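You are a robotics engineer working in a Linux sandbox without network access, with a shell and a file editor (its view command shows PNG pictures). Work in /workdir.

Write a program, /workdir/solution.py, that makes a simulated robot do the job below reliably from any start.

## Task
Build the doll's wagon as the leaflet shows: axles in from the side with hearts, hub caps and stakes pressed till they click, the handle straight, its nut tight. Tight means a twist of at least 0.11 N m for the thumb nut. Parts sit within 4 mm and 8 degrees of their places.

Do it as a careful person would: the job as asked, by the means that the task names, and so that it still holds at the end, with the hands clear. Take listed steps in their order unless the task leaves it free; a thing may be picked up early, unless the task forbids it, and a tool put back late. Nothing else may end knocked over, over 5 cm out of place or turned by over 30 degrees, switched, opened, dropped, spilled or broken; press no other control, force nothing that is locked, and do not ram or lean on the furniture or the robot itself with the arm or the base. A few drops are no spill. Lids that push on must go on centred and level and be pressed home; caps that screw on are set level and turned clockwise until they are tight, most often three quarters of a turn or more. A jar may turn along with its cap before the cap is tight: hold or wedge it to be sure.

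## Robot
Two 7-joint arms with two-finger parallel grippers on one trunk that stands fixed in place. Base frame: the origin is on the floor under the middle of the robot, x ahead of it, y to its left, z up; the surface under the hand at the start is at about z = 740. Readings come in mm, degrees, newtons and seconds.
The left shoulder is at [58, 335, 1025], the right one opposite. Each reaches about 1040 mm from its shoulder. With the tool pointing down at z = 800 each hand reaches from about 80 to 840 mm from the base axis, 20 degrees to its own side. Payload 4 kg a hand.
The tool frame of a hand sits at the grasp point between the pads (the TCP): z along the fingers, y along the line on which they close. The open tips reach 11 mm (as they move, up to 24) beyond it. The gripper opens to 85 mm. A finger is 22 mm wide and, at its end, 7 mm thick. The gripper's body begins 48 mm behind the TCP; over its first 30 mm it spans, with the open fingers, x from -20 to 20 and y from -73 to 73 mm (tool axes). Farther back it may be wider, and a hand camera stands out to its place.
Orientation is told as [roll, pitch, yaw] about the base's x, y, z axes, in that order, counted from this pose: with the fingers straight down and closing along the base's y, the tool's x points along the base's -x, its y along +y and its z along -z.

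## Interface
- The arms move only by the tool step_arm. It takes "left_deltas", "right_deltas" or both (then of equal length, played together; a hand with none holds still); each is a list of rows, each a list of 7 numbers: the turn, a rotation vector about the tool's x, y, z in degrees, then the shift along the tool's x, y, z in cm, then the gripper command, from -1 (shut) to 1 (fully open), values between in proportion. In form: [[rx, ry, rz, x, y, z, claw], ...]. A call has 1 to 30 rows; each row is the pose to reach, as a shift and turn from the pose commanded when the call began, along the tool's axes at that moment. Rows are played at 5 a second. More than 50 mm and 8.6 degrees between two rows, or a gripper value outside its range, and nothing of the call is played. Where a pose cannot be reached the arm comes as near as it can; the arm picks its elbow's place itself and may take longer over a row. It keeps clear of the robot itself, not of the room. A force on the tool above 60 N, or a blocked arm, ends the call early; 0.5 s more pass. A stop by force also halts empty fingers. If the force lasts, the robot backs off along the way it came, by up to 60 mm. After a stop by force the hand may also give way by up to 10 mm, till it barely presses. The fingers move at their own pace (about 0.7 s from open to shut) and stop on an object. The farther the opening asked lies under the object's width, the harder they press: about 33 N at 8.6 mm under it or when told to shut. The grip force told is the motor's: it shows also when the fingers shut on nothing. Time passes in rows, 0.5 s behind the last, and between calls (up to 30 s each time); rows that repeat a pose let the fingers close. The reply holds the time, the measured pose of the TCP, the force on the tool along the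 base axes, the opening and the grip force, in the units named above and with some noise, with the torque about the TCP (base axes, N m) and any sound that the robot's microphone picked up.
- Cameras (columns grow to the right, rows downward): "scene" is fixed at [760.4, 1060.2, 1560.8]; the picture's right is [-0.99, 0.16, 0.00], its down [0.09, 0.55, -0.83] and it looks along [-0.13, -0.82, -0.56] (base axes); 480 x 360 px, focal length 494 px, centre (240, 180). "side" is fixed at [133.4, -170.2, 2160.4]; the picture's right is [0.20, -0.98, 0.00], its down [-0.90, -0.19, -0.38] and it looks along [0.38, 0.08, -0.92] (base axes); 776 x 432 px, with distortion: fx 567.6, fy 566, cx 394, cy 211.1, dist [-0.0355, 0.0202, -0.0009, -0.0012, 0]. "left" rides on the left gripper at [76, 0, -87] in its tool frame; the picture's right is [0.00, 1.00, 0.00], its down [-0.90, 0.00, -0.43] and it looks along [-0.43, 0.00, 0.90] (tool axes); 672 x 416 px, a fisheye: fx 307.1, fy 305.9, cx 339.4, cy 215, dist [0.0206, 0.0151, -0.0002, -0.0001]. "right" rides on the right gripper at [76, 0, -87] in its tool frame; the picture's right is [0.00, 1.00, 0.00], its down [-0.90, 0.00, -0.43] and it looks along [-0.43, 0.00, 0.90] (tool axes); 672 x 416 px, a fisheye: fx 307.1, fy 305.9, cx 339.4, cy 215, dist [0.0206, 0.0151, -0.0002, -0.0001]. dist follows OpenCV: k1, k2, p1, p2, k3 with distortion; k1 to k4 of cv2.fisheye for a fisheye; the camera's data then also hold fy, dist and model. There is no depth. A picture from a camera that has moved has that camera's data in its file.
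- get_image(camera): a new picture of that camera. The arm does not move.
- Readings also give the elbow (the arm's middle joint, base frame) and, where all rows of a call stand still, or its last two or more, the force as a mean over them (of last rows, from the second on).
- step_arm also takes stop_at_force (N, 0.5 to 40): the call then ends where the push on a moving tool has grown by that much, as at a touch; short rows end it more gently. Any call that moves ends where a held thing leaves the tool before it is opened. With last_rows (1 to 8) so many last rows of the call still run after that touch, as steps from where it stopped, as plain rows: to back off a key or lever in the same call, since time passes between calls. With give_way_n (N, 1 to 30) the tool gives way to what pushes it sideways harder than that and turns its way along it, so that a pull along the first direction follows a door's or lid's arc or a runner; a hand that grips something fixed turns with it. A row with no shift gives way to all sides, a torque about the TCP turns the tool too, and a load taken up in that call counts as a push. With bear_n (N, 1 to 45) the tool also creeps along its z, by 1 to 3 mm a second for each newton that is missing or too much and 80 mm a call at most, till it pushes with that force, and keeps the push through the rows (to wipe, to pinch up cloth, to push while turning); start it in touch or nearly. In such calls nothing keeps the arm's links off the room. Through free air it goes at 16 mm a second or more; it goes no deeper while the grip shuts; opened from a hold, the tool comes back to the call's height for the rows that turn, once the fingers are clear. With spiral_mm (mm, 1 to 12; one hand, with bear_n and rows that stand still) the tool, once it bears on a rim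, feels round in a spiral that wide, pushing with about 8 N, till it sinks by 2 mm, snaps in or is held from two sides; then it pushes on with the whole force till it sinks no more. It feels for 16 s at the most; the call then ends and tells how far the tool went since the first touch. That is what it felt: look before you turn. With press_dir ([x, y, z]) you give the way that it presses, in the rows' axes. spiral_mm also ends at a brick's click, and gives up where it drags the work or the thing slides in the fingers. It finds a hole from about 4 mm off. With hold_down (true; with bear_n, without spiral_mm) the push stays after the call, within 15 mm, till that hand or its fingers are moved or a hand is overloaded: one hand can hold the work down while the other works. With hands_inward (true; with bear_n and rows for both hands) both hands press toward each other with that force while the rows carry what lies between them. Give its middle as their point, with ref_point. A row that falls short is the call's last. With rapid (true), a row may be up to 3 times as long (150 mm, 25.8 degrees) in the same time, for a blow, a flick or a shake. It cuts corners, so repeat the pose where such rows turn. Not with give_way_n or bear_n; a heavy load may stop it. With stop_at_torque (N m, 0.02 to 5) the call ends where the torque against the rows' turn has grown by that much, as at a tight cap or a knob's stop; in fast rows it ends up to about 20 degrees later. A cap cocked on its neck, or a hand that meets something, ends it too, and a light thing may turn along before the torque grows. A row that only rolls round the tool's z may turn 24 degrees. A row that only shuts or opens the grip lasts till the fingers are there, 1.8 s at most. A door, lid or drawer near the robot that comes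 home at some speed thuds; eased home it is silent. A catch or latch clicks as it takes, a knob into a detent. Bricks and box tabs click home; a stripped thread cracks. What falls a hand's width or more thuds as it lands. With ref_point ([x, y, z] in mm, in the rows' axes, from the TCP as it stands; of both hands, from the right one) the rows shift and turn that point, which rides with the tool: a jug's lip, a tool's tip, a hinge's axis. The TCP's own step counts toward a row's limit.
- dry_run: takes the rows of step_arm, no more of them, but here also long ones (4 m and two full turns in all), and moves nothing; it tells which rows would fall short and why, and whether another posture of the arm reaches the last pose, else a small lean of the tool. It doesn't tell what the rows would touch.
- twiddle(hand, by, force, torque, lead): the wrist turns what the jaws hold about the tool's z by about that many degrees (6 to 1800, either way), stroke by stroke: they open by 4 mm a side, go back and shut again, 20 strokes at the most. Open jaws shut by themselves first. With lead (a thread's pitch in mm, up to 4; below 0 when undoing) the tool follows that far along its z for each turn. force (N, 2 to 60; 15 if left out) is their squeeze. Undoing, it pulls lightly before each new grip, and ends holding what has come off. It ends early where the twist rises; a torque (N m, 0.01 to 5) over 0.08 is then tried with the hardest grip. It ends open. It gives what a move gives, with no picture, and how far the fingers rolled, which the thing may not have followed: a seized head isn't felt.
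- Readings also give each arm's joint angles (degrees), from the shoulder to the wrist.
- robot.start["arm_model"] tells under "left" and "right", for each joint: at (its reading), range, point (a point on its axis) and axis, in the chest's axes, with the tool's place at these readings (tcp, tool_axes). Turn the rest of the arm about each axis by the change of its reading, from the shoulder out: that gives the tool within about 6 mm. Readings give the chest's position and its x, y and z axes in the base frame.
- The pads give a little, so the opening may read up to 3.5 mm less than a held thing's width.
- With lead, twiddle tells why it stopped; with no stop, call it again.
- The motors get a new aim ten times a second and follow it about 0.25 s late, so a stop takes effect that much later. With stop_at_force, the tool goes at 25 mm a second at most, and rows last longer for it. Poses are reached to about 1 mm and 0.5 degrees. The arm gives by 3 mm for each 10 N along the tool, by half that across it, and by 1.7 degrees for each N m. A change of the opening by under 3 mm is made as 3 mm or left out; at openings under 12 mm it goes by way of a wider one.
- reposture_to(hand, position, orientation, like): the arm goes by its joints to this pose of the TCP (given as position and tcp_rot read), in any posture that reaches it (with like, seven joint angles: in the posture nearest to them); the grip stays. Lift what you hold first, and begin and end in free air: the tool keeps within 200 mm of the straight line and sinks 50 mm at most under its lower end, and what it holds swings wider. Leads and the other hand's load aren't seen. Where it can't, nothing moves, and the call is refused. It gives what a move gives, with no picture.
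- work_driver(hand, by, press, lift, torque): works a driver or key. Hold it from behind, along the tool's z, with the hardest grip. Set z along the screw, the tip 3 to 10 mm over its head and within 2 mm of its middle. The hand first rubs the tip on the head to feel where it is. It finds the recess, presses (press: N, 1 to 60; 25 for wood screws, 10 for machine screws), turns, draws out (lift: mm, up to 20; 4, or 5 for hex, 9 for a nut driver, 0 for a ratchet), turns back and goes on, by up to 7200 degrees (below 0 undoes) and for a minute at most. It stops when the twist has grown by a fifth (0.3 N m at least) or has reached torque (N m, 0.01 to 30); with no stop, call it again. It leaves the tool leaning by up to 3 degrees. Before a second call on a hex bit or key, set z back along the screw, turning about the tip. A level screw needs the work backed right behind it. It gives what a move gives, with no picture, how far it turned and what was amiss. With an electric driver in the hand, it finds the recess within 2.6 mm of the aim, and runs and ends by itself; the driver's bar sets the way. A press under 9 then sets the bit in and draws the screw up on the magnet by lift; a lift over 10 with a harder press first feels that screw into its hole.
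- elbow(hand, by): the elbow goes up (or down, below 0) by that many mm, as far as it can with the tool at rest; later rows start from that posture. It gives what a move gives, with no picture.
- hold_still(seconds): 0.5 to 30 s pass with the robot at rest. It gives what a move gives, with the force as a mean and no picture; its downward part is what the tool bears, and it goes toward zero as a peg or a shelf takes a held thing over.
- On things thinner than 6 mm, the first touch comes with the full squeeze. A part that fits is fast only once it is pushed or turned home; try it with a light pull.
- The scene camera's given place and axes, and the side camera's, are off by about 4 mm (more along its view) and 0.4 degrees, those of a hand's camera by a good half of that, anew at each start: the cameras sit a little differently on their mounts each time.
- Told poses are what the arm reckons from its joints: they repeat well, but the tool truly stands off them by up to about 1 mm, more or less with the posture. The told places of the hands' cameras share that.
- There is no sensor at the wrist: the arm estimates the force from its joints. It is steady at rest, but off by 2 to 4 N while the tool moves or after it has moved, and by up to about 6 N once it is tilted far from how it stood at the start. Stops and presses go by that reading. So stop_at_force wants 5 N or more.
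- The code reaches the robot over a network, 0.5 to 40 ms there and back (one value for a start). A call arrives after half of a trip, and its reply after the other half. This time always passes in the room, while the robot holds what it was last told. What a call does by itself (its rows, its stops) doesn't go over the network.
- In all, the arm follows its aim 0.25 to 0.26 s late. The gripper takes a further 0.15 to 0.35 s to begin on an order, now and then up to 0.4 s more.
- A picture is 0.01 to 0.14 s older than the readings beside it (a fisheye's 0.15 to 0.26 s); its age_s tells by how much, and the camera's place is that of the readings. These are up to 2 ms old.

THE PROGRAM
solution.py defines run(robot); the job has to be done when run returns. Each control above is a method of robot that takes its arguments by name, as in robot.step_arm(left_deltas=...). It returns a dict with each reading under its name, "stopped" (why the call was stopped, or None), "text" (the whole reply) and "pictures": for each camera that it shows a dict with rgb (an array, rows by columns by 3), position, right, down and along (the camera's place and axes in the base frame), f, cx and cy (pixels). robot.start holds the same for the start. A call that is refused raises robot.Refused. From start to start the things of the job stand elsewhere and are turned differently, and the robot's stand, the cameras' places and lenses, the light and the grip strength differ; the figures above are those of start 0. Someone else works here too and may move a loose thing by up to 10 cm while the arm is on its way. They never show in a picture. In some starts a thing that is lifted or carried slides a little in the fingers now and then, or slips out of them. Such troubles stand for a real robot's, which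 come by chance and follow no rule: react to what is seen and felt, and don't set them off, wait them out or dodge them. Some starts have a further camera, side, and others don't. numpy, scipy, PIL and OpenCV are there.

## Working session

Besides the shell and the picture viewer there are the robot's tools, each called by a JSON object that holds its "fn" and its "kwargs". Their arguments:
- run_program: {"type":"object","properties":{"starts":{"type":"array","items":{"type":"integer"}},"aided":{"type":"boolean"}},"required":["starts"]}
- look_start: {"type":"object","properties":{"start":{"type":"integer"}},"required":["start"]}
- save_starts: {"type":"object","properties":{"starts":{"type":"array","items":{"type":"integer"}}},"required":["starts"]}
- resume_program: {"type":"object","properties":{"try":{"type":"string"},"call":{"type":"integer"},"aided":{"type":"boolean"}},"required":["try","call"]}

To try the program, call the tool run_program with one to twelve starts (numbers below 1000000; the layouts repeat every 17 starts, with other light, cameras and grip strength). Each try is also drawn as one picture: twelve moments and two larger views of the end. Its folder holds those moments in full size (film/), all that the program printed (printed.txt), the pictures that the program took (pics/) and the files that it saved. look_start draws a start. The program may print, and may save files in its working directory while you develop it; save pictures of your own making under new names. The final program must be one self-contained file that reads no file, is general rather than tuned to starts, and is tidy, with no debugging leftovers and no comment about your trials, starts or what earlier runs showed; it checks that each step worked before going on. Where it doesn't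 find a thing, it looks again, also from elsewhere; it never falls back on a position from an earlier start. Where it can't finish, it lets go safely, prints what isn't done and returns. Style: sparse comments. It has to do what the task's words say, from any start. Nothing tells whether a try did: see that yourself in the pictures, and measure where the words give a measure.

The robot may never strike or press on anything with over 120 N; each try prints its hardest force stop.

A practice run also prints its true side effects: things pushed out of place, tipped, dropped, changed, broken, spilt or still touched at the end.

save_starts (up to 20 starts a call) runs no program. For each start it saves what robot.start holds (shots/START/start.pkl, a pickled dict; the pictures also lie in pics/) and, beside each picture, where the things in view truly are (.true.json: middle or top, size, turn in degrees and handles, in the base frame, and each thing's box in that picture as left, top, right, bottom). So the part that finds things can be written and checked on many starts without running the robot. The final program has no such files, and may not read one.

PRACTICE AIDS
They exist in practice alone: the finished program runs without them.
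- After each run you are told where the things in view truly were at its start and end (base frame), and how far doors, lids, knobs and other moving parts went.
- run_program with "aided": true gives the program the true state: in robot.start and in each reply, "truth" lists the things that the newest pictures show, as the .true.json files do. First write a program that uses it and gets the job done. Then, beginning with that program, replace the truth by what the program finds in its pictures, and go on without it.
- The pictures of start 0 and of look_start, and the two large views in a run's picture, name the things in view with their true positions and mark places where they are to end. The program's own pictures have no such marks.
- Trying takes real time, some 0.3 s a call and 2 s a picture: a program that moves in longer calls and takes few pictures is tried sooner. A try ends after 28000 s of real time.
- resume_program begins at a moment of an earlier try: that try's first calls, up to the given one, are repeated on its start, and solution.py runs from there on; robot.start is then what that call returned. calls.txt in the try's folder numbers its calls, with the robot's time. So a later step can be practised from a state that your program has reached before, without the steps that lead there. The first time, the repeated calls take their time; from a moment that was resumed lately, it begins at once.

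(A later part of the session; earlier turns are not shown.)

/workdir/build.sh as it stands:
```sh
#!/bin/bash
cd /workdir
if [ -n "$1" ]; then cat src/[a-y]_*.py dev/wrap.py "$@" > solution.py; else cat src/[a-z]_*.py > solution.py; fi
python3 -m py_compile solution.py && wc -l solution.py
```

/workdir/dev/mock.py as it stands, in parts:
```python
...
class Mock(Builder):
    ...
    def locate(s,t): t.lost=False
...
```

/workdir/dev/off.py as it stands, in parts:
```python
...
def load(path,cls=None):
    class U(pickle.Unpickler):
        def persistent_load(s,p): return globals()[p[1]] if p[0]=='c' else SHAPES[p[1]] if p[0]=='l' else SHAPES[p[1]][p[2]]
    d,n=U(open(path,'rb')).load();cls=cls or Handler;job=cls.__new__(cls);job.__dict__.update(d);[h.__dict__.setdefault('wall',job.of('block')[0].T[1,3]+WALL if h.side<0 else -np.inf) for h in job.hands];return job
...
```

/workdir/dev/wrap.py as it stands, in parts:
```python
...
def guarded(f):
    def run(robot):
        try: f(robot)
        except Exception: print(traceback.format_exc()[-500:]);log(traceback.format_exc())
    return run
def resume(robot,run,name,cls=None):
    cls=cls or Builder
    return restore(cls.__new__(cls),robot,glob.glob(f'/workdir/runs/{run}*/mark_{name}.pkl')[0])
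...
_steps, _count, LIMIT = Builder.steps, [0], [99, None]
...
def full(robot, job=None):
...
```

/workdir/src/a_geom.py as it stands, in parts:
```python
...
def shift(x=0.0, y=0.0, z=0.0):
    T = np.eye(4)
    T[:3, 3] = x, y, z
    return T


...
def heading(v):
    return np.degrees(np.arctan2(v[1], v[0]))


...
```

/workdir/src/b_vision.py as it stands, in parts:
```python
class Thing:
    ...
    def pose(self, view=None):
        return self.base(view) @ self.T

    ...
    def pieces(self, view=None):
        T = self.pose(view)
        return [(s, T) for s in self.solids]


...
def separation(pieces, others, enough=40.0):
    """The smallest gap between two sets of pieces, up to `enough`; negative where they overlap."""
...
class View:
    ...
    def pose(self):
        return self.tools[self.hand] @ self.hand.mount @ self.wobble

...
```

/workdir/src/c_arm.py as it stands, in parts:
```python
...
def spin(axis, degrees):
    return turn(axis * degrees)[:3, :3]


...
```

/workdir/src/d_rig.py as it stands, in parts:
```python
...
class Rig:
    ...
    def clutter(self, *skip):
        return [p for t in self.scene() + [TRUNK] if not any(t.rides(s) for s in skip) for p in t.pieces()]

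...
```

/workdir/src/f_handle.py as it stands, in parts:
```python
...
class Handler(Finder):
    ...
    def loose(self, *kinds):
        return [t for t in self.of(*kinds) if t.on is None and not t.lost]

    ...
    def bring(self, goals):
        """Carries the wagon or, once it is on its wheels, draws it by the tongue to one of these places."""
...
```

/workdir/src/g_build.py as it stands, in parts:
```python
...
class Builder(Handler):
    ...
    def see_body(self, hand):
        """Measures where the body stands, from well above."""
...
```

```bash
cd /workdir && sed -n 331,600p src/g_build.py; cat src/z_run.py; cat dev/wrap.py dev/y1.py dev/y3.py
```

```text
        self.travel(left, shift(0, 0, 50) @ outside)
        self.settle(left, outside)
        self.line(left, shift(*-way * 8) @ outside, 3, stop_at_force=6)
        starts = {left: shift(*way * 7) @ left.aim, right: shift(*-way * 7) @ right.aim}
        self.lines({left: shift(*-way * 6) @ left.aim, right: shift(*way * 6) @ right.aim}, 2)
        clicked = self.press({left: -way, right: way}, 20)
        self.lines(starts, 3)
        self.lines({hand: shift(0, 0, 60) @ hand.aim for hand in starts}, 20)
        for hand in starts:
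            hand.busy, hand.free = False, hand.aim
        if not clicked:
            self.see_body(left)
            self.confirm(cap, [self.overview])
            raise Trouble("the hub cap did not click")
        self.fast.add(cap)

    def turn_over(self):
        """Stands the wagon on its rear end by the tongue, turns it about and lets it down on its wheels."""
        left, body = self.left, self.body
        self.stage("upright")
        self.take(left, body, TONGUE, lift=False)
        start, tool = body.pose(), inv(body.T)
        if self.play({left: [start @ tipped(68 * s, 1.5, False) @ tool for s in eased(18)]}):
            raise Trouble("the wagon could not be raised")
        self.lift(left, 40)
        self.travel(left, start @ tipped(68, 40) @ tool, steady=True)
        self.settle(left, start @ tipped(90, 30) @ tool)
        self.line(left, start @ tipped(90, 8) @ tool, 10, stop_at_force=10)
        self.line(left, start @ tipped(90, -1) @ tool, 2, stop_at_force=6)
        self.play({left: [start @ shift(258 * np.sin(np.radians(25 * s))) @ tipped(90 + 25 * s) @ tool
                          for s in eased(8)]}, stop_at_force=15)
        T = inv(start) @ left.aim
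        hinge = put(T @ body.T, TONGUE_END)
        self.play({left: [start @ shift(0, 0, put(tipped(115 + 65 * s), TONGUE_END)[2] - hinge[2])
                          @ about(hinge, turn(Y * 10 * s)) @ T for s in eased(24)]})
        body.on, body.T = None, start @ UPRIGHT
        self.let_go(left)
        self.locate(body)
        if not self.upright():
            raise Trouble("the wagon did not come down on its wheels")

    def fetch_for(self, kind, places, helper=None):
        """Takes a part for one of these places on the wagon, leaving room for a helping hand at a pose."""
        self.stage("upright")
        self.see_body(self.right)
        goals = [self.body.pose() @ place for place in places]
        crowd = [] if helper is None else self.right.pieces(self.body.pose() @ helper, 0)
        hand, thing, goal = self.fetch(kind, goals, crowd)
        return hand, thing, next(place for place, T in zip(places, goals) if T is goal)

    def seat_stake(self, corner):
        hand, stake, place = self.fetch_for("stake", twins("stake", frame((*corner, HOME), -Z, X)))
        self.present(hand, stake, shift(0, 0, 40) @ place)
        self.insert(hand, stake, self.body.pose() @ place, -Z, 13, 5, 1.8)
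        self.release(hand, stake, shift(0, 0, SEATED - HOME) @ place)

    def press_stakes(self, y):
        """Presses the front and the rear stake of a side home, each hand keeping the wagon down for the other."""
        self.stage("upright")
        self.see_body(self.right)
        pair = sorted((self.part("stake", shift(x, y, HOME)) for x in (-87, 87)), key=lambda t: -t.middle()[1])
        for stake in pair:
            self.confirm(stake, [self.overview])
        tops, overs = [put(t.pose(), (0, 0, -48)) for t in pair], {}
        for hand, top in zip(self.hands, tops):
            self.grip(hand, 0)
            outward, around = unit(top - np.mean(tops, 0)), self.obstacles(hand, pair)
            poses = [frame(top + Z * (tip_of(0) + 5), -Z, spin(Z, a) @ outward) for a in (0, -30, 30, -60, 60, -90, 90)]
            overs[hand] = min(poses, key=lambda T: round(self.cost(hand, T, 0, around), 1))
            self.travel(hand, shift(0, 0, 30) @ overs[hand])
            hand.busy = True
        self.lines(overs, 15)
        due = self.clicks + len(set(pair) - self.fast)
        self.lines({hand: shift(0, 0, -12) @ T for hand, T in overs.items()}, 2)
        for hand, stake in zip(self.hands, pair):
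            if self.clicks < due and stake not in self.fast and self.press({hand: -Z}, 22):
                self.fast.add(stake)
            self.line(hand, shift(0, 0, -12) @ overs[hand], 4)
        if self.clicks >= due:
            self.fast.update(pair)
        self.lines({hand: shift(0, 0, 3) @ T for hand, T in overs.items()}, 3)
        self.lines({hand: shift(0, 0, 50) @ T for hand, T in overs.items()}, 20)
        for hand, stake in zip(self.hands, pair):
            hand.busy, hand.free = False, hand.aim
            stake.T = shift(0, 0, HOME - stake.T[2, 3]) @ stake.T
        if not self.fast.issuperset(pair):
            raise Trouble("a stake did not click")

    def fit_rail(self, kind, place):
        hand, rail, place = self.fetch_for(kind, twins(kind, place))
        self.present(hand, rail, shift(0, 0, 60 - place[2, 3]) @ place)
        self.insert(hand, rail, shift(0, 0, -0.5) @ self.body.pose() @ place, -Z, 43.5 - place[2, 3], 7)
        self.release(hand, rail, place)

    def fit_handle(self):
        left, right, body = *self.hands, self.body
        _, handle, place = self.fetch_for("handle", [shift(*STUD)], ON_DECK)
        self.present(left, handle, shift(0, 0, 45) @ place)
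        self.grip(right, 0)
        deck = body.pose() @ ON_DECK
        self.travel(right, shift(0, 0, 55) @ deck)
        right.busy = True
        self.settle(right, shift(0, 0, 4) @ deck)
        self.line(right, shift(0, 0, -7) @ deck, 2)
        T = body.pose() @ place @ inv(handle.T)
        self.settle(left, shift(0, 0, 26) @ T)
        self.line(left, shift(0, 0, 14) @ T, 1.5, stop_at_force=5)
        if (left.T - T)[2, 3] > 16.5:
            self.play({left: [left.aim] * 3}, bear_n=8, spiral_mm=4)
            left.aim = left.T
        self.line(left, shift(0, 0, (T - left.aim)[2, 3] - 0.5) @ left.aim, 2.5, stop_at_force=6)
        if (left.T - T)[2, 3] > 5:
            raise Trouble("the handle does not go on its stud")
        handle.on, handle.T = body, place
        self.let_go(left)
        self.lift(right, 60)

    def see_handle(self, hand):
        """Measures how the handle hangs on its stud."""
        handle = self.part("handle", shift(*STUD))
        self.see_body(hand)
        before = handle.T
        for droop, swing in itertools.product((8, 0), (0, -12, 12)):
            handle.T = shift(*STUD) @ shift(0, 0, droop / 4) @ turn(Z * swing) @ turn(Y * droop)
            if self.check(handle, [self.overview], (1, 1, 2, 2, 6, 10), 12, 0.6) and norm(handle.T[:2, 3] - STUD[:2]) < 4:
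                return
        handle.T = before
        self.confirm(handle, [self.overview])

    def hold_handle(self):
        """The left hand takes the handle by its crossbar and holds it level and straight."""
        left, handle = self.left, self.part("handle", shift(*STUD))
        self.reach(left, handle, CROSSBAR, (2, 2, 3, 2, 10, 10))
        left.busy, left.opening, handle.T = True, CROSSBAR.opening, shift(*STUD)
        self.line(left, handle.pose() @ CROSSBAR.T, 3)

    def fit_nut(self):
        left, right, body = *self.hands, self.body
        nut = self.part("nut", shift(*STUD) @ shift(0, 0, 12))
        self.see_handle(left)
        if nut:
            self.hold_handle()
        else:
            _, nut, place = self.fetch_for("nut", [shift(*STUD) @ shift(0, 0, 16)])
            self.hold_handle()
            self.present(right, nut, shift(0, 0, 40) @ place)
            T = body.pose() @ place @ inv(nut.T)
            self.settle(right, shift(0, 0, 10) @ T)
            self.line(right, T, 1.5, stop_at_force=6)
            self.play({right: [shift(*2.5 * np.sin(np.pi * s) * spin(Z, 1080 * s)[0]) @ right.aim
                               for s in np.linspace(0, 1, 28)]})
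            nut.on, nut.T = body, place
        self.screw(nut)
        self.let_go(right)
        self.let_go(left)

    def screw(self, nut):
        """Turns the nut in strokes short enough to keep the fingers off the front rail, till it is tight."""
        right = self.right
        self.grip(right, 36)
        for stroke in range(60):
            T = self.body.pose() @ frame(put(nut.T, (0, 0, 7 + tip_of(24))), -Z, -X) @ turn(Z * -35)
            if norm((T - right.T)[:3, 3]) > 20:
                self.travel(right, T @ HOVER)
            self.line(right, T, 25)
            if stroke == 3 and not self.sits(nut, [self.look(self.left), self.look(right)]):
                self.let_go(right)
                self.let_go(self.left)
                self.confirm(nut, [self.look(self.left)])
                raise Trouble("the nut was not seen on its stud")
            reply = self.call("twiddle", hand="right", by=70, lead=1.25, torque=TIGHT)
            right.aim, right.claw, right.opening = right.T, 36 / 42.5 - 1, 38
            if "torque asked for" in (reply["stopped"] or ""):
                nut.T = shift(0, 0, STUD[2] + 9 - nut.T[2, 3]) @ nut.T
                self.fast.add(nut)
                return
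            nut.T = shift(0, 0, -0.24 * (nut.T[2, 3] > STUD[2] + 9)) @ nut.T
        raise Trouble("the nut does not get tight")

    def inspect(self):
        """Tightening the nut drags the body along its axles, so the wheels are nudged up against it again."""
        right = self.right
        self.see_body(right)
        for x in () if self.daring else AXLES:
            beside = self.body.pose() @ frame((x, FAR_SIDE + 39, AXLE_DEPTH + 14 + tip_of(0)), -Z, Y)
            if self.cost(right, beside, 0, self.obstacles(right)) < np.inf:
                self.grip(right, 0)
                self.travel(right, beside @ HOVER)
                self.settle(right, beside)
                self.line(right, beside @ shift(-18), 2, stop_at_force=8)
                self.line(right, beside, 4)
                self.lift(right, 70)
                self.see_body(right)
        for thing in self.of(*FLATS):
            self.confirm(thing, [self.overview])
        self.inspected = True

    def steps(self):
        """The steps that are still to do, in the leaflet's order, as (name, method, arguments)."""
        ends, sides = dict(zip(AXLES, ("front", "rear"))), {42: "left", -42: "right"}
        for x, end in ends.items():
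            if not self.part("axle", bore(x, HEART_SIDE - 14 + SHAFT)):
                yield f"{end} axle", self.fit_axle, x
        for x, end in ends.items():
            if not self.part("wheel", bore(x, FAR_SIDE + 7)):
                yield f"second {end} wheel", self.fit_wheel, x
        for x, end in ends.items():
            if self.part("cap", bore(x, FAR_SIDE + 15)) not in self.fast:
                yield f"{end} hub cap", self.fit_cap, x
        if not self.upright():
            yield "turning the wagon over", self.turn_over
        for x, y in CORNERS:
            if not self.part("stake", shift(x, y, HOME)):
                yield f"{'front' if x > 0 else 'rear'} {sides[y]} stake", self.seat_stake, (x, y)
        for y, side in sides.items():
            if any(self.part("stake", shift(x, y, HOME)) not in self.fast for x in (-87, 87)):
                yield f"pressing the {side} stakes", self.press_stakes, y
        for name, (kind, place) in zip(("right", "left", "rear", "front"), RAILS):
            if not self.part(kind, place):
                yield f"{name} rail", self.fit_rail, kind, place
        if not self.part("handle", shift(*STUD)):
            yield "handle", self.fit_handle
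        if self.part("nut", shift(*STUD) @ shift(0, 0, 12)) not in self.fast:
            yield "thumb nut", self.fit_nut
        if not self.inspected:
            yield "last check", self.inspect

    def tidy_up(self):
        """Frees the hands after a step that went wrong and finds what has got lost. An axle with its wheel on
        is hard to pick up, so it waits in the hand."""
        kept = [t for t in self.of("axle") if t.on is self.left and len(self.load(t)) > 1 and self.daring < 2]
        self.free_hands(kept)
        for axle in kept:
            self.travel(self.left, self.places["axles"] @ shift(0, 0, -150) @ bore(40, -250) @ turn(Y * 3) @ inv(axle.T), steady=True)
            self.left.busy = True
        if not self.body.lost:
            self.attempt(self.see_body, self.right)
        for thing in sorted((t for t in self.things if t.lost), key=lambda t: t is not self.body):
            self.locate(thing)

    def build(self):
        failures = {}
        for name, step, *arguments in iter(lambda: next(self.steps(), None), None):
            self.daring = 0.6 * failures.get(name, 0)
            trouble = self.attempt(step, *arguments)
            for hand in self.hands:
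                hand.busy &= bool(trouble)
            while trouble:
                print(f"{name}: {trouble}")
                failures[name] = failures.get(name, 0) + 1
                if failures[name] > 7:
                    return
                self.daring = 0.6 * failures[name]
                trouble = self.attempt(self.tidy_up)

    @staticmethod
    def attempt(action, *arguments):
        """Does something; returns the trouble it ran into, if any."""
        try:
            action(*arguments)
        except Exception as trouble:
            return trouble
        return None


def run(robot):
    job = Builder(robot)
    trouble = job.attempt(job.survey) and job.attempt(job.survey) or job.attempt(job.choose_places)
    if trouble:
        print(f"Nothing is done: {trouble}.")
    else:
        job.build()
        job.attempt(job.free_hands)
        undone = [name for name, *_ in job.steps()]
        print(f"Not done: {', '.join(undone)}." if undone else "The wagon is built.")
    for hand in job.hands:
        job.attempt(job.park, hand)


# ================= development wrapper
import sys, pickle, time, traceback, os, glob
np.set_printoptions(precision=1, suppress=True, linewidth=200)
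_log = open('log.txt', 'w', buffering=1)
_N = [0, 0.0, 0]
def log(*a): print(f'[{_N[0]} {_N[1]:.0f}s]', *a, file=_log)
def _show(T): return f'{T[:3,3]} z{(T[:3,2]*57.3)} x{(T[:3,0]*57.3)}'
_call = Rig.call
def _logged(self, control, **k):
    _N[0] += 1
    try: r = _call(self, control, **k)
    except Exception as e:
        log('   REFUSED', control, e); raise
    if control != 'get_image':
        _N[1] = r['time']
        n = k.get('hand') or ('left' if 'left_deltas' in k else 'right' if 'right_deltas' in k else None)
        if n:
            h = self.left if n == 'left' else self.right
            extra = {a: np.round(b, 2).tolist() if not isinstance(b, str) else b for a, b in k.items() if a not in ('hand', 'position', 'orientation', 'like') and 'deltas' not in a}
            known = set(self.__dict__.setdefault('_keys', list(r)))
            more = {a: b for a, b in r.items() if a not in known and 'joints allow' not in a and 'mean force' not in a}
            log('   ', control[:5], n[0], len(k.get(n + '_deltas', ())), h.T[:3, 3], 'w', round(h.width, 1), 'F', h.force, 'q', h.q.round().astype(int), extra or '', more or '', r['stopped'] or '')
    elif 'truth' in r: _truth[:] = r['truth']['things'] if isinstance(r['truth'], dict) else r['truth']
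    self.reply = r
    return r
Rig.call = _logged
def _draw(v, things, others):
    U = []
    for t in things:
        P, out, tg, found, idx = v.edges(t, others, 2)
        uv = v.project(put(t.pose(v), P)); U.append(np.c_[uv, found & (abs(tg - (uv * out).sum(1)) < 1.3)])
    U = np.vstack(U); im = cv2.resize(np.clip(v.rgb[..., ::-1] * 190, 0, 255).astype(np.uint8), None, fx=2, fy=2, interpolation=cv2.INTER_CUBIC)
    for x, y, ok in U: cv2.circle(im, (int((x + .5) * 32 - 8), int((y + .5) * 32 - 8)), 14, (0, 255, 0) if ok else (255, 0, 255), -1, cv2.LINE_AA, 4)
    return im[::-1, ::-1]
def _on(t): return getattr(t.on, 'name', getattr(t.on, 'kind', '-'))
_match, _check, _recognise = Finder.match, Finder.check, Finder.recognise
_last = [0, None]
def _m(self, thing, views, *a, **k):
    r = _match(self, thing, views, *a, **k); _last[:] = r[0], thing.T; _scores.append((*r, thing.T)); del _scores[1:-2]
    return r
_in_hand = Builder.in_hand
def _ih(self, thing, views, target):
    B, C, e = thing.T, target.middle(), _err(self, thing); _scores.clear()
    try: _in_hand(self, thing, views, target)
    finally:
        _shot(self, thing, views, thing.T); (q0, s0, T0), (q1, s1, T1) = _scores[0], _scores[-2]
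        log(f'fit#{_N[2]} in_hand', thing.kind, len(views), 'SLID' if s1 - s0 >= 9 else 'snug', 'final', (thing.T - B)[:3, 3], f'q={q0:.2f}/{q1:.2f} gain {s1 - s0:.0f} snug', (T0 - B)[:3, 3], 'slid', (T1 - B)[:3, 3], round(turn_of(T1 @ inv(B))[1], 1), 'was', e.split(' tilt')[0], 'now', _err(self, thing))
_scores = []
Builder.in_hand = _ih
def _shot(self, thing, views, T):
    _N[2] += 1; os.makedirs('fits', exist_ok=True); keep, thing.T = thing.T, T
    for i, v in enumerate(views[:2]): cv2.imwrite(f'fits/{_N[2]:03d}_{i}.jpg', _draw(v, [thing], self.scene()))
    thing.T = keep
def _c(self, thing, views, *a, **k):
    B = thing.T; r = _check(self, thing, views, *a, **k); T = _last[1]; _shot(self, thing, views, T)
    log(f'fit#{_N[2]}', sys._getframe(1).f_code.co_name, thing.kind, 'on', _on(thing), f'q={_last[0]:.2f}', 'ok' if r else 'FAIL', 'moved', put(T, thing.centre) - put(B, thing.centre), turn_of(T @ inv(B)), _err(self, thing))
    return r
def _r(self, thing, views, *a, **k):
    B = thing.middle(); r = _recognise(self, thing, views, *a, **k)
    if views: _shot(self, thing, views, thing.T)
    log(f'fit#{_N[2]}', 'recognise', thing.kind, 'ok' if r else 'FAIL', 'propped' * bool(thing.propped), 'moved', thing.middle() - B, 'at', thing.middle(), _err(self, thing))
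    return r
_doubt = Finder.doubt
def _d(self, thing, views):
    B = thing.T; r = _doubt(self, thing, views); T = _last[1]; _shot(self, thing, views, T)
    log(f'fit#{_N[2]}', 'doubt', thing.kind, f'q={_last[0]:.2f}', 'FAIL' if r else 'ok', 'moved', put(T, thing.centre) - put(B, thing.centre), turn_of(T @ inv(B)), _err(self, thing))
    return r
Finder.match, Finder.check, Finder.recognise, Finder.doubt = _m, _c, _r, _d
_NAMES = {'stake': 'corner stake', 'body': 'doll wagon body', 'cap': 'hub cap', 'long rail': 'long side rail', 'short rail': 'short end rail', 'axle': 'wagon axle', 'handle': 'wagon handle', 'wheel': 'wagon wheel', 'nut': 'thumb nut'}
_truth = []
def _err(job, thing):
    c = [t for t in _truth if t['name'] == _NAMES.get(thing.kind)]
    if not c: return ''
    t = min(c, key=lambda t: norm(t['centre'] - thing.middle()))
    return f"true-{(t['centre'] - thing.middle()).round().astype(int)}" + (f" yaw{wrap(t['yaw'] - heading(thing.pose()[:3, 0])):.1f}" if thing.kind in ('body', *FLATS) else '') + f" tilt{t['tilt']}"
def mark(job, name):
    d = {k: v for k, v in job.__dict__.items() if k not in ('robot', 'reply')}; d['overview'] = None
    log('MARK', name, 'real', round(time.time() - _t0), 'cpu', round(time.process_time()))
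    class P(pickle.Pickler):
        def persistent_id(s, o):
            if isinstance(o, Solid):
                for k, v in SHAPES.items():
                    if o in v: return ('s', k, v.index(o))
                return None
            if isinstance(o, type) and o in (Thing, Hand, Solid): return ('c', o.__name__)
            if isinstance(o, list):
                for k, v in SHAPES.items():
                    if o is v: return ('l', k)
        def reducer_override(s, o):
            if type(o) in (Thing, Hand, Solid): return object.__new__, (type(o),), o.__dict__
            return NotImplemented
    with open(f'mark_{name}.pkl', 'wb') as f: P(f).dump((d, _N))
def restore(job, robot, path):
    class U(pickle.Unpickler):
        def persistent_load(s, p): return globals()[p[1]] if p[0] == 'c' else SHAPES[p[1]] if p[0] == 'l' else SHAPES[p[1]][p[2]]
    d, n = U(open(path, 'rb')).load(); job.__dict__.update(d); job.robot = robot; _N[:] = n
    for h in job.hands: h.__dict__.setdefault('wall', job.middle + WALL if h.side < 0 else -np.inf)
    for h in job.hands: h.aim = getattr(h, 'aim', h.T)
    return job
_t0 = time.time()
def guarded(f):
    def run(robot):
        try: f(robot)
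        except Exception: print(traceback.format_exc()[-500:]);log(traceback.format_exc())
    return run
def resume(robot,run,name,cls=None):
    cls=cls or Builder
    return restore(cls.__new__(cls),robot,glob.glob(f'/workdir/runs/{run}*/mark_{name}.pkl')[0])
import hashlib
_vf=open('views.pkl','wb');_vinit=View.__init__
def _vlogged(self,hand,picture,hands):
    _vinit(self,hand,picture,hands)
    pickle.dump(dict(n=_N[0],hand=hand.name,pic={k:v for k,v in picture.items() if k!='rgb'},jpg=cv2.imencode('.jpg',np.asarray(picture['rgb']),[cv2.IMWRITE_JPEG_QUALITY,96,cv2.IMWRITE_JPEG_SAMPLING_FACTOR,cv2.IMWRITE_JPEG_SAMPLING_FACTOR_444])[1],hands={h.name:(h.T,h.q,h.width,h.mount,h.tint) for h in hands}),_vf);_vf.flush()
View.__init__=_vlogged
_tinit = Trouble.__init__
def _tlogged(self, *a):
    _tinit(self, *a); log('TROUBLE', *a, [f'{f.name}:{f.lineno}' for f in traceback.extract_stack()[-6:-1]])
Trouble.__init__ = _tlogged
def _traced(cls, name):
    f = getattr(cls, name)
    def g(self, *a, **k):
        log('>', name, *[getattr(x, 'name', getattr(x, 'kind', '')) for x in a], *[x.middle() for x in a if isinstance(x, Thing)],
            *[f'slant {angle(x.T[:3,2],Z):.0f} at {x.T[:3,3]} open {x.opening:.0f} pen {x.penalty:.1f}' for x in a if isinstance(x, Grip)])
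        return f(self, *a, **k)
    setattr(cls, name, g)
for _n in ('take', 'set_down', 'locate', 'tidy_up', 'insert', 'push_home', 'press', 'screw', 'present'): _traced(Builder, _n)
_steps, _count, LIMIT = Builder.steps, [0], [99, None]
class Halt(BaseException): pass
def _marked(self):
    for x in _steps(self):
        if sys._getframe(1).f_code.co_name == '<lambda>':
            _count[0] += 1; mark(self, f'{_N[0]}'); log('STEP', x[0])
            if x[0] == LIMIT[1] or self.__dict__.get('troubles', 0) > LIMIT[0]: raise Halt(x[0])
        yield x
Builder.steps = _marked
_tidy = Builder.tidy_up
def _tidied(self):
    self.troubles = self.__dict__.get('troubles', 0) + 1
    if self.troubles > LIMIT[0]: raise Halt('troubles')
    _tidy(self)
Builder.tidy_up = _tidied
_attempt = Builder.attempt
def _att(action, *a):
    t = _attempt(action, *a)
    if t and not isinstance(t, Trouble): s = ''.join(traceback.format_exception(t)); log('TROUBLE EXC', s); print(s[-400:])
    return t
Builder.attempt = staticmethod(_att)
def verdict(job):
    seen = {}
    for h in job.hands:
        try: job.attempt(job.see_body, h)
        except Exception: continue
        for t in _truth: seen[t['name'], tuple(t['centre'])] = t
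    body = next((t for t in seen.values() if 'body' in t['name']), None)
    if body:
        B = inv(level(*body['centre'][:2], body['yaw'], body['centre'][2]) @ shift(-36, 0, 28))
        for t in sorted(seen.values(), key=lambda t: t['name']): log('END', t['name'], put(B, t['centre']), round(wrap(t['yaw'] - body['yaw'])), t['tilt'])
def full(robot, job=None):
    try:
        if job is None:
            job = Builder(robot); job.survey(); mark(job, 'survey')
            for h in job.hands: D = inv(MOUNT) @ h.mount; log('mount', h.name, D[:3, 3], turn_of(D))
            job.choose_places(); log({k: (P[:2, 3], round(heading(P[:3, 0]))) for k, P in job.places.items()})
        job.build(); print('left:', [x[0] for x in _steps(job)][:2], round(_N[1])); verdict(job)
    except Halt as e: print('halt', e, round(_N[1]))
LIMIT[:] = 6, None
run = guarded(full)
LIMIT[:] = 6, 'pressing the left stakes'
def go(robot):
    job=resume(robot,'049_start2015','550'); full(robot,job)
run = guarded(go)
```

```bash
cd /workdir && cat mk lg tr; cat dev/t_lies.py; ls runs/051_start2022/*.pkl; ./lg 051_start2022 'STEP|TROUBLE|MARK' 150 | tail -40
```

```text
#!/bin/bash
cd /workdir; rm -f /tmp/mk_*.txt
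echo "$@" | tr ' ' '\n' | OMP_NUM_THREADS=1 xargs -P2 -I{} sh -c 'timeout 270 python3 -u dev/mock.py {} > /tmp/mk_{}.txt 2>&1'
for a in "$@"; do grep -v -E "^=====|HANDS 3" /tmp/mk_$a.txt | cut -c1-${W:-260} | uniq -c | sed 's/^ *1 //' | head -${H:-9}; done
#!/bin/bash
# lg run [pattern]: compact log
f=$(ls -d /workdir/runs/$1* | head -1)/log.txt
sed -e 's/ q \[[^]]*\]//' -e 's/  */ /g' -e "s/{'stopped in row[^}]*}//" -e 's/the force on the tool changed by as much as was asked.*/FORCE/' $f | grep -E "${2:-.}" | cut -c1-${3:-170}
#!/bin/bash
# tr run from to : trace between call numbers
./lg $1 'fit#|TROUBLE|> |FORCE|STEP|INJ|left the' 999 | awk -v a=$2 -v b=$3 '{n=substr($1,2)+0} n>=a && n<=b' | grep -v "${SKIP:-doubt.*ok}" | sed -e "s/\['.*'\([a-z_]*:[0-9]*\)', '\([a-z_]*:[0-9]*\)'\]/\1 \2/; s/^\[\([0-9]*\) [0-9]*s\]/\1/; s/{'stop_at_force': \([0-9]*\)}/f\1/; s/stopped in//; s/(.* hand): //" | cut -c1-${W:-150} | head -${H:-40}
# kinematic test: a part dropped in each lie at random places; can its step be done?
exec(open("/workdir/dev/mock.py").read().rsplit("if __name__",1)[0])
import re
run,kind,stepname,count=sys.argv[1:5]
d=glob.glob(f'/workdir/runs/{run}*')[0]
n=re.findall(r'^\[(\d+) \d+s\] STEP '+stepname,open(d+'/log.txt').read(),re.M)[0]
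extra={'short rail':[shift(0,5,11)@turn(X*90)],'long rail':[shift(0,5,11)@turn(X*90)],'stake':[]}.get(kind,[])
lies=[l[0] for l in LIES[kind][:2 if kind in('wheel','axle') else None]][:1 if kind=='axle' else None]+extra
rng=np.random.default_rng(int(sys.argv[5]) if sys.argv[5:] else 0)
for li,lie in enumerate(lies):
  if os.environ.get('LIE') and str(li) not in os.environ['LIE']: continue
  out=[]
  for k in range(int(count)):
    job=Mock.__new__(Mock);job.__dict__.update(load(f'{d}/mark_{n}.pkl').__dict__)
    job.t=0;job.expect={};job.notes=[];job.stroke=0;job.step='';job.relays=0;job.target=None;job.ims=[];job.name='x'
    things=job.loose(kind);t=things[0]
    for o in things[1:]: job.things.remove(o)
    while True:
        x,y=rng.uniform(300,900),job.middle+rng.uniform(-420,480)
        if os.environ.get('NEAR'): x,y=job.body.middle()[:2]+rng.uniform(-190,190,2)
        t.T=level(x,y,rng.uniform(0,360))@lie;t.propped=not job.lies_plainly(t)
        if separation(t.pieces(),job.clutter(t),5)>=1 and (not os.environ.get('NEAR') or separation(t.pieces(),[p for o in job.load(job.body) for p in o.pieces()],99)<25): break
    name,step,*args=next(Builder.steps(job));job.step=name;t0=time.time();log=[]
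    for f in range(5):
        job.daring=.6*f
        try: step(*args);break
        except SystemError as e: log.append('RELAYS');break
        except Trouble as e:
            log.append(str(e));t.lost=False
            try: job.free_hands()
            except Exception as e: log.append('free:'+str(e))
            t.lost=False
    out.append(f'{job.relays}' if not log else f'[{x:.0f},{y-job.middle:.0f} r{job.relays} x{len(log)} {log[-1]}]')
    job.notes=[n for n in job.notes if 'wheel -2' not in n]
    if job.notes: out.append('('+job.notes[0][len(name)+2:][:40]+')')
  print(kind,li,' '.join(out),flush=True)
runs/051_start2022/mark_116.pkl
runs/051_start2022/mark_234.pkl
runs/051_start2022/mark_319.pkl
runs/051_start2022/mark_391.pkl
runs/051_start2022/mark_427.pkl
runs/051_start2022/mark_468.pkl
runs/051_start2022/mark_520.pkl
runs/051_start2022/mark_558.pkl
runs/051_start2022/mark_573.pkl
runs/051_start2022/mark_587.pkl
runs/051_start2022/mark_601.pkl
runs/051_start2022/mark_72.pkl
runs/051_start2022/mark_survey.pkl
runs/051_start2022/views.pkl
[72 124s] MARK survey real 168 cpu 35
[72 124s] MARK 72 real 171 cpu 37
[72 124s] STEP front axle
[98 192s] TROUBLE the body is not where it was ['fit_axle:1696', 'stage:1552', 'g:2169', 'take:1296', 'reach:1277']
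[116 218s] MARK 116 real 214 cpu 44
[116 218s] STEP front axle
[234 440s] MARK 234 real 345 cpu 51
[234 440s] STEP rear axle
[319 614s] MARK 319 real 461 cpu 58
[319 614s] STEP second front wheel
[377 716s] TROUBLE the wheel is not where it was ['slip_on:1758', 'fetch:1415', 'g:2169', 'take:1296', 'reach:1277']
[391 736s] MARK 391 real 528 cpu 65
[391 736s] STEP second front wheel
[427 798s] MARK 427 real 563 cpu 67
[427 798s] STEP second rear wheel
[468 872s] MARK 468 real 602 cpu 70
[468 872s] STEP front hub cap
[520 970s] MARK 520 real 658 cpu 72
[520 970s] STEP rear hub cap
[541 1006s] TROUBLE something slipped from the left hand ['take:1302', 'lift:1314', 'line:751', 'lines:748', 'play:741']
[558 1030s] MARK 558 real 685 cpu 74
[558 1030s] STEP rear hub cap
[561 1032s] TROUBLE the cap cannot be taken ['attempt:2040', 'fit_cap:1777', 'slip_on:1758', 'fetch:1418', 'move_aside:1386']
[573 1051s] MARK 573 real 699 cpu 77
[573 1051s] STEP rear hub cap
[576 1054s] TROUBLE the cap cannot be taken ['attempt:2040', 'fit_cap:1777', 'slip_on:1758', 'fetch:1418', 'move_aside:1386']
[587 1071s] MARK 587 real 712 cpu 81
[587 1071s] STEP rear hub cap
[590 1074s] TROUBLE the cap cannot be taken ['attempt:2040', 'fit_cap:1777', 'slip_on:1758', 'fetch:1418', 'move_aside:1386']
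[601 1093s] MARK 601 real 726 cpu 85
[601 1093s] STEP rear hub cap
[604 1095s] TROUBLE the cap cannot be taken ['attempt:2040', 'fit_cap:1777', 'slip_on:1758', 'fetch:1418', 'move_aside:1386']
```

```bash
cd /workdir && (time W=200 timeout 560 ./mk 0 3) 2>&1 | tail -30
```

```text
{'axles': (490, -110, 0), 'wheels': (490, -150, 180), 'upright': (480, -160, 80)}
last check: HIT right wheel -5 ['attempt2083', 'inspect2013'] [0, 1] [417. -79. 804.]
last check: HIT right wheel -5 ['attempt2083', 'inspect2013'] [0, 1] [ 396. -201.  804.]
0 left 0 relays 6 sim 1861 cpu 52
{'axles': (490, -150, 10), 'wheels': (490, -130, 180), 'upright': (500, -140, 80)}
last check: HIT right wheel -5 ['attempt2083', 'inspect2013'] [0, 1] [437. -59. 804.]
last check: HIT right wheel -5 ['attempt2083', 'inspect2013'] [0, 1] [ 416. -181.  804.]
3 left 0 relays 4 sim 1912 cpu 39

real	0m53.122s
user	1m31.942s
sys	0m0.177s
```

```bash
cd /workdir && cat > dev/y4.py <<'E'
LIMIT[:] = 6, 'turning the wagon over'
def go(robot):
    job=resume(robot,'051_start2022','558')
    for t in job.loose('cap'): job.locate(t)
    full(robot,job)
run = guarded(go)
E
./build.sh dev/y4.py; sed -n 556,560p runs/051_start2022/calls.txt | cut -c1-200; (LIE=23 timeout 500 python3 dev/t_lies.py 051_start2023 cap 'rear hub cap' 6 > /tmp/l1.txt 2>&1 &) 
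```

```text
2259 solution.py
556 1028.6 s step_arm
557 1029.7 s hold_still
558 1029.7 s get_image
559 1031.5 s step_arm
560 1032.5 s hold_still
```

{"fn": "resume_program", "kwargs": {"try": "051_start2022", "call": 558}}

```text
start 2022: the program ran to its end; ended at 1237 s after 123 calls; force stops 0; side effects: none; picture: runs/052_start2022/film.png
truly, at the start (base frame, mm): doll wagon body middle [621.0, -39.0, 768.0], turned 99.0 degrees; wagon axle middle [644.0, 296.0, 761.0], turned -179.0 degrees; wagon wheel middle [504.0, 309.0, 774.0], turned -122.0 degrees; wagon wheel middle [461.0, 242.0, 774.0], turned -122.0 degrees; wagon axle middle [688.0, 297.0, 761.0], turned -179.0 degrees; wagon wheel middle [551.0, 280.0, 774.0], turned -122.0 degrees; wagon wheel middle [509.0, 212.0, 774.0], turned -122.0 degrees; long side rail middle [627.0, -352.0, 745.0], turned 0.0 degrees; short end rail middle [742.0, -255.0, 745.0], turned -101.0 degrees; long side rail middle [550.0, -477.0, 745.0], turned -51.0 degrees; short end rail middle [745.0, -492.0, 745.0], turned -82.0 degrees; wagon handle middle [503.0, -267.0, 744.0], turned 8.0 degrees; hub cap middle [817.0, 360.0, 746.0], turned -169.0 degrees; hub cap middle [463.0, -19.0, 746.0], turned 96.0 degrees; corner stake middle [480.0, -59.0, 748.0], turned 85.0 degrees; corner stake middle [526.0, -300.0, 748.0], turned -154.0 degrees
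truly, at the end (base frame, mm): doll wagon body middle [455.0, -151.0, 768.0], turned 180.0 degrees; wagon axle middle [552.0, -151.0, 783.0], turned 0.0 degrees; wagon wheel middle [552.0, -90.0, 782.0], turned 0.0 degrees; wagon wheel middle [552.0, -214.0, 782.0], turned 0.0 degrees; wagon axle middle [429.0, -152.0, 783.0], turned 0.0 degrees; wagon wheel middle [428.0, -88.0, 782.0], turned -180.0 degrees; wagon wheel middle [429.0, -214.0, 782.0], turned -180.0 degrees; long side rail middle [627.0, -352.0, 745.0], turned 0.0 degrees; short end rail middle [742.0, -255.0, 745.0], turned -101.0 degrees; long side rail middle [550.0, -477.0, 745.0], turned -51.0 degrees; short end rail middle [745.0, -492.0, 745.0], turned -82.0 degrees; wagon handle middle [503.0, -267.0, 744.0], turned 8.0 degrees; hub cap middle [552.0, -72.0, 783.0], turned 0.0 degrees; hub cap middle [428.0, -73.0, 783.0], turned 0.0 degrees; corner stake middle [330.0, -30.0, 748.0], turned 152.0 degrees; corner stake middle [526.0, -300.0, 748.0], turned -154.0 degrees
halt turning the wagon over 1237
```

```bash
cd /workdir && cat /tmp/l1.txt; ./lg 051_start2023 'STEP' 150 | tail -9
```

```text
[827 1545s] STEP pressing the left stakes
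[850 1589s] STEP pressing the right stakes
[875 1636s] STEP right rail
[907 1699s] STEP left rail
[943 1772s] STEP rear rail
[977 1832s] STEP front rail
[1048 1941s] STEP handle
[1107 2047s] STEP thumb nut
[1225 2479s] STEP last check
```

```bash
cd /workdir && pgrep -af t_lies; cat > dev/y4.py <<'E'
LIMIT[:] = 6, 'thumb nut'
def go(robot):
    job=resume(robot,'051_start2023','1048')
    job.see_body(job.right)
    home=job.body.pose()
    wagon=[p for t in job.load(job.body) for p in t.pieces()]; others=job.clutter(job.body)
    gap=lambda by: separation([(s, shift(*by) @ P) for s, P in wagon], others, 70)
    ways=[by for by in (140*spin(Z,a)[0] for a in range(0,360,20)) if all(gap(by*s)>2 for s in np.linspace(.1,1,8))]
    print([w.round() for w in ways], home[:3,3], heading(home[:3,0]))
    job.bring([shift(*by)@home for by in ways])
    print(job.body.pose()[:3,3], heading(job.body.pose()[:3,0]))
    job.bring([home])
    print(job.body.pose()[:3,3], heading(job.body.pose()[:3,0]))
    full(robot,job)
run = guarded(go)
E
./build.sh dev/y4.py
```

```text
2268 solution.py
```

{"fn": "resume_program", "kwargs": {"try": "051_start2023", "call": 1048}}

```text
start 2023: the program ran to its end; ended at 2150 s after 114 calls; force stops 0; side effects: none; picture: runs/053_start2023/film.png
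truly, at the start (base frame, mm): doll wagon body middle [614.0, -65.0, 768.0], turned 93.0 degrees; wagon axle middle [657.0, 260.0, 761.0], turned -174.0 degrees; wagon wheel middle [468.0, 244.0, 774.0], turned -74.0 degrees; wagon wheel middle [491.0, 167.0, 774.0], turned -74.0 degrees; wagon axle middle [701.0, 264.0, 761.0], turned -174.0 degrees; wagon wheel middle [522.0, 260.0, 774.0], turned -74.0 degrees; wagon wheel middle [544.0, 183.0, 774.0], turned -74.0 degrees; long side rail middle [481.0, -11.0, 745.0], turned 82.0 degrees; short end rail middle [764.0, -351.0, 745.0], turned 170.0 degrees; long side rail middle [535.0, -422.0, 745.0], turned 41.0 degrees; short end rail middle [796.0, -465.0, 745.0], turned 66.0 degrees; wagon handle middle [627.0, -286.0, 744.0], turned -21.0 degrees; hub cap middle [792.0, 281.0, 746.0], turned -40.0 degrees; hub cap middle [789.0, 204.0, 746.0], turned 96.0 degrees; corner stake middle [659.0, 120.0, 748.0], turned -23.0 degrees; corner stake middle [495.0, -134.0, 748.0], turned -82.0 degrees
truly, at the end (base frame, mm): doll wagon body middle [491.0, -123.0, 782.0], turned 80.0 degrees; wagon axle middle [498.0, -97.0, 767.0], turned 80.0 degrees; wagon wheel middle [539.0, -230.0, 768.0], turned 80.0 degrees; wagon wheel middle [413.0, -208.0, 768.0], turned -100.0 degrees; wagon axle middle [478.0, -219.0, 767.0], turned -100.0 degrees; wagon wheel middle [559.0, -107.0, 768.0], turned 80.0 degrees; wagon wheel middle [434.0, -86.0, 768.0], turned -100.0 degrees; long side rail middle [443.0, -151.0, 827.0], turned 80.0 degrees; short end rail middle [471.0, -244.0, 837.0], turned 171.0 degrees; long side rail middle [526.0, -166.0, 827.0], turned 81.0 degrees; short end rail middle [500.0, -73.0,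 837.0], turned 170.0 degrees; wagon handle middle [516.0, 22.0, 782.0], turned 80.0 degrees; hub cap middle [420.0, -84.0, 767.0], turned 80.0 degrees; hub cap middle [400.0, -206.0, 767.0], turned 80.0 degrees; corner stake middle [429.0, -237.0, 826.0], turned -70.0 degrees; corner stake middle [458.0, -66.0, 826.0], turned -175.0 degrees
[array([140.,   0.,   0.]), array([ -24., -138.,    0.]), array([ -70., -121.,    0.]), array([-107.,  -90.,    0.]), array([-132.,  -48.,    0.]), array([-107.,   90.,    0.]), array([-70., 121.,   0.]), array([-24., 138.,   0.]), array([ 24., 138.,   0.]), array([ 70., 121.,   0.]), array([107.,  90.,   0.]), array([132.,  48.,   0.])] [ 482.5 -158.5  809.7] 79.92975977764391
[ 621.6 -158.   810.1] 79.33803023501312
[ 483.3 -158.8  809.6] 79.9878346263403
halt thumb nut 2150
```

```bash
cd /workdir && cat /tmp/l1.txt; ./build.sh dev/y1.py; cat > /tmp/bg.sh <<'E'
cd /workdir
export OMP_NUM_THREADS=1
LIE=2 timeout 600 python3 dev/t_lies.py 051_start2023 cap 'rear hub cap' 8 > /tmp/l_cap2.txt 2>&1
LIE=3 timeout 600 python3 dev/t_lies.py 051_start2023 cap 'rear hub cap' 8 > /tmp/l_cap3.txt 2>&1
LIE=1 timeout 600 python3 dev/t_lies.py 051_start2023 nut 'thumb nut' 8 > /tmp/l_nut1.txt 2>&1
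LIE=0 timeout 600 python3 dev/t_lies.py 051_start2023 wheel 'second rear wheel' 8 > /tmp/l_wheel0.txt 2>&1
E
setsid nohup bash /tmp/bg.sh >/dev/null 2>&1 &
```

```text
2255 solution.py
```

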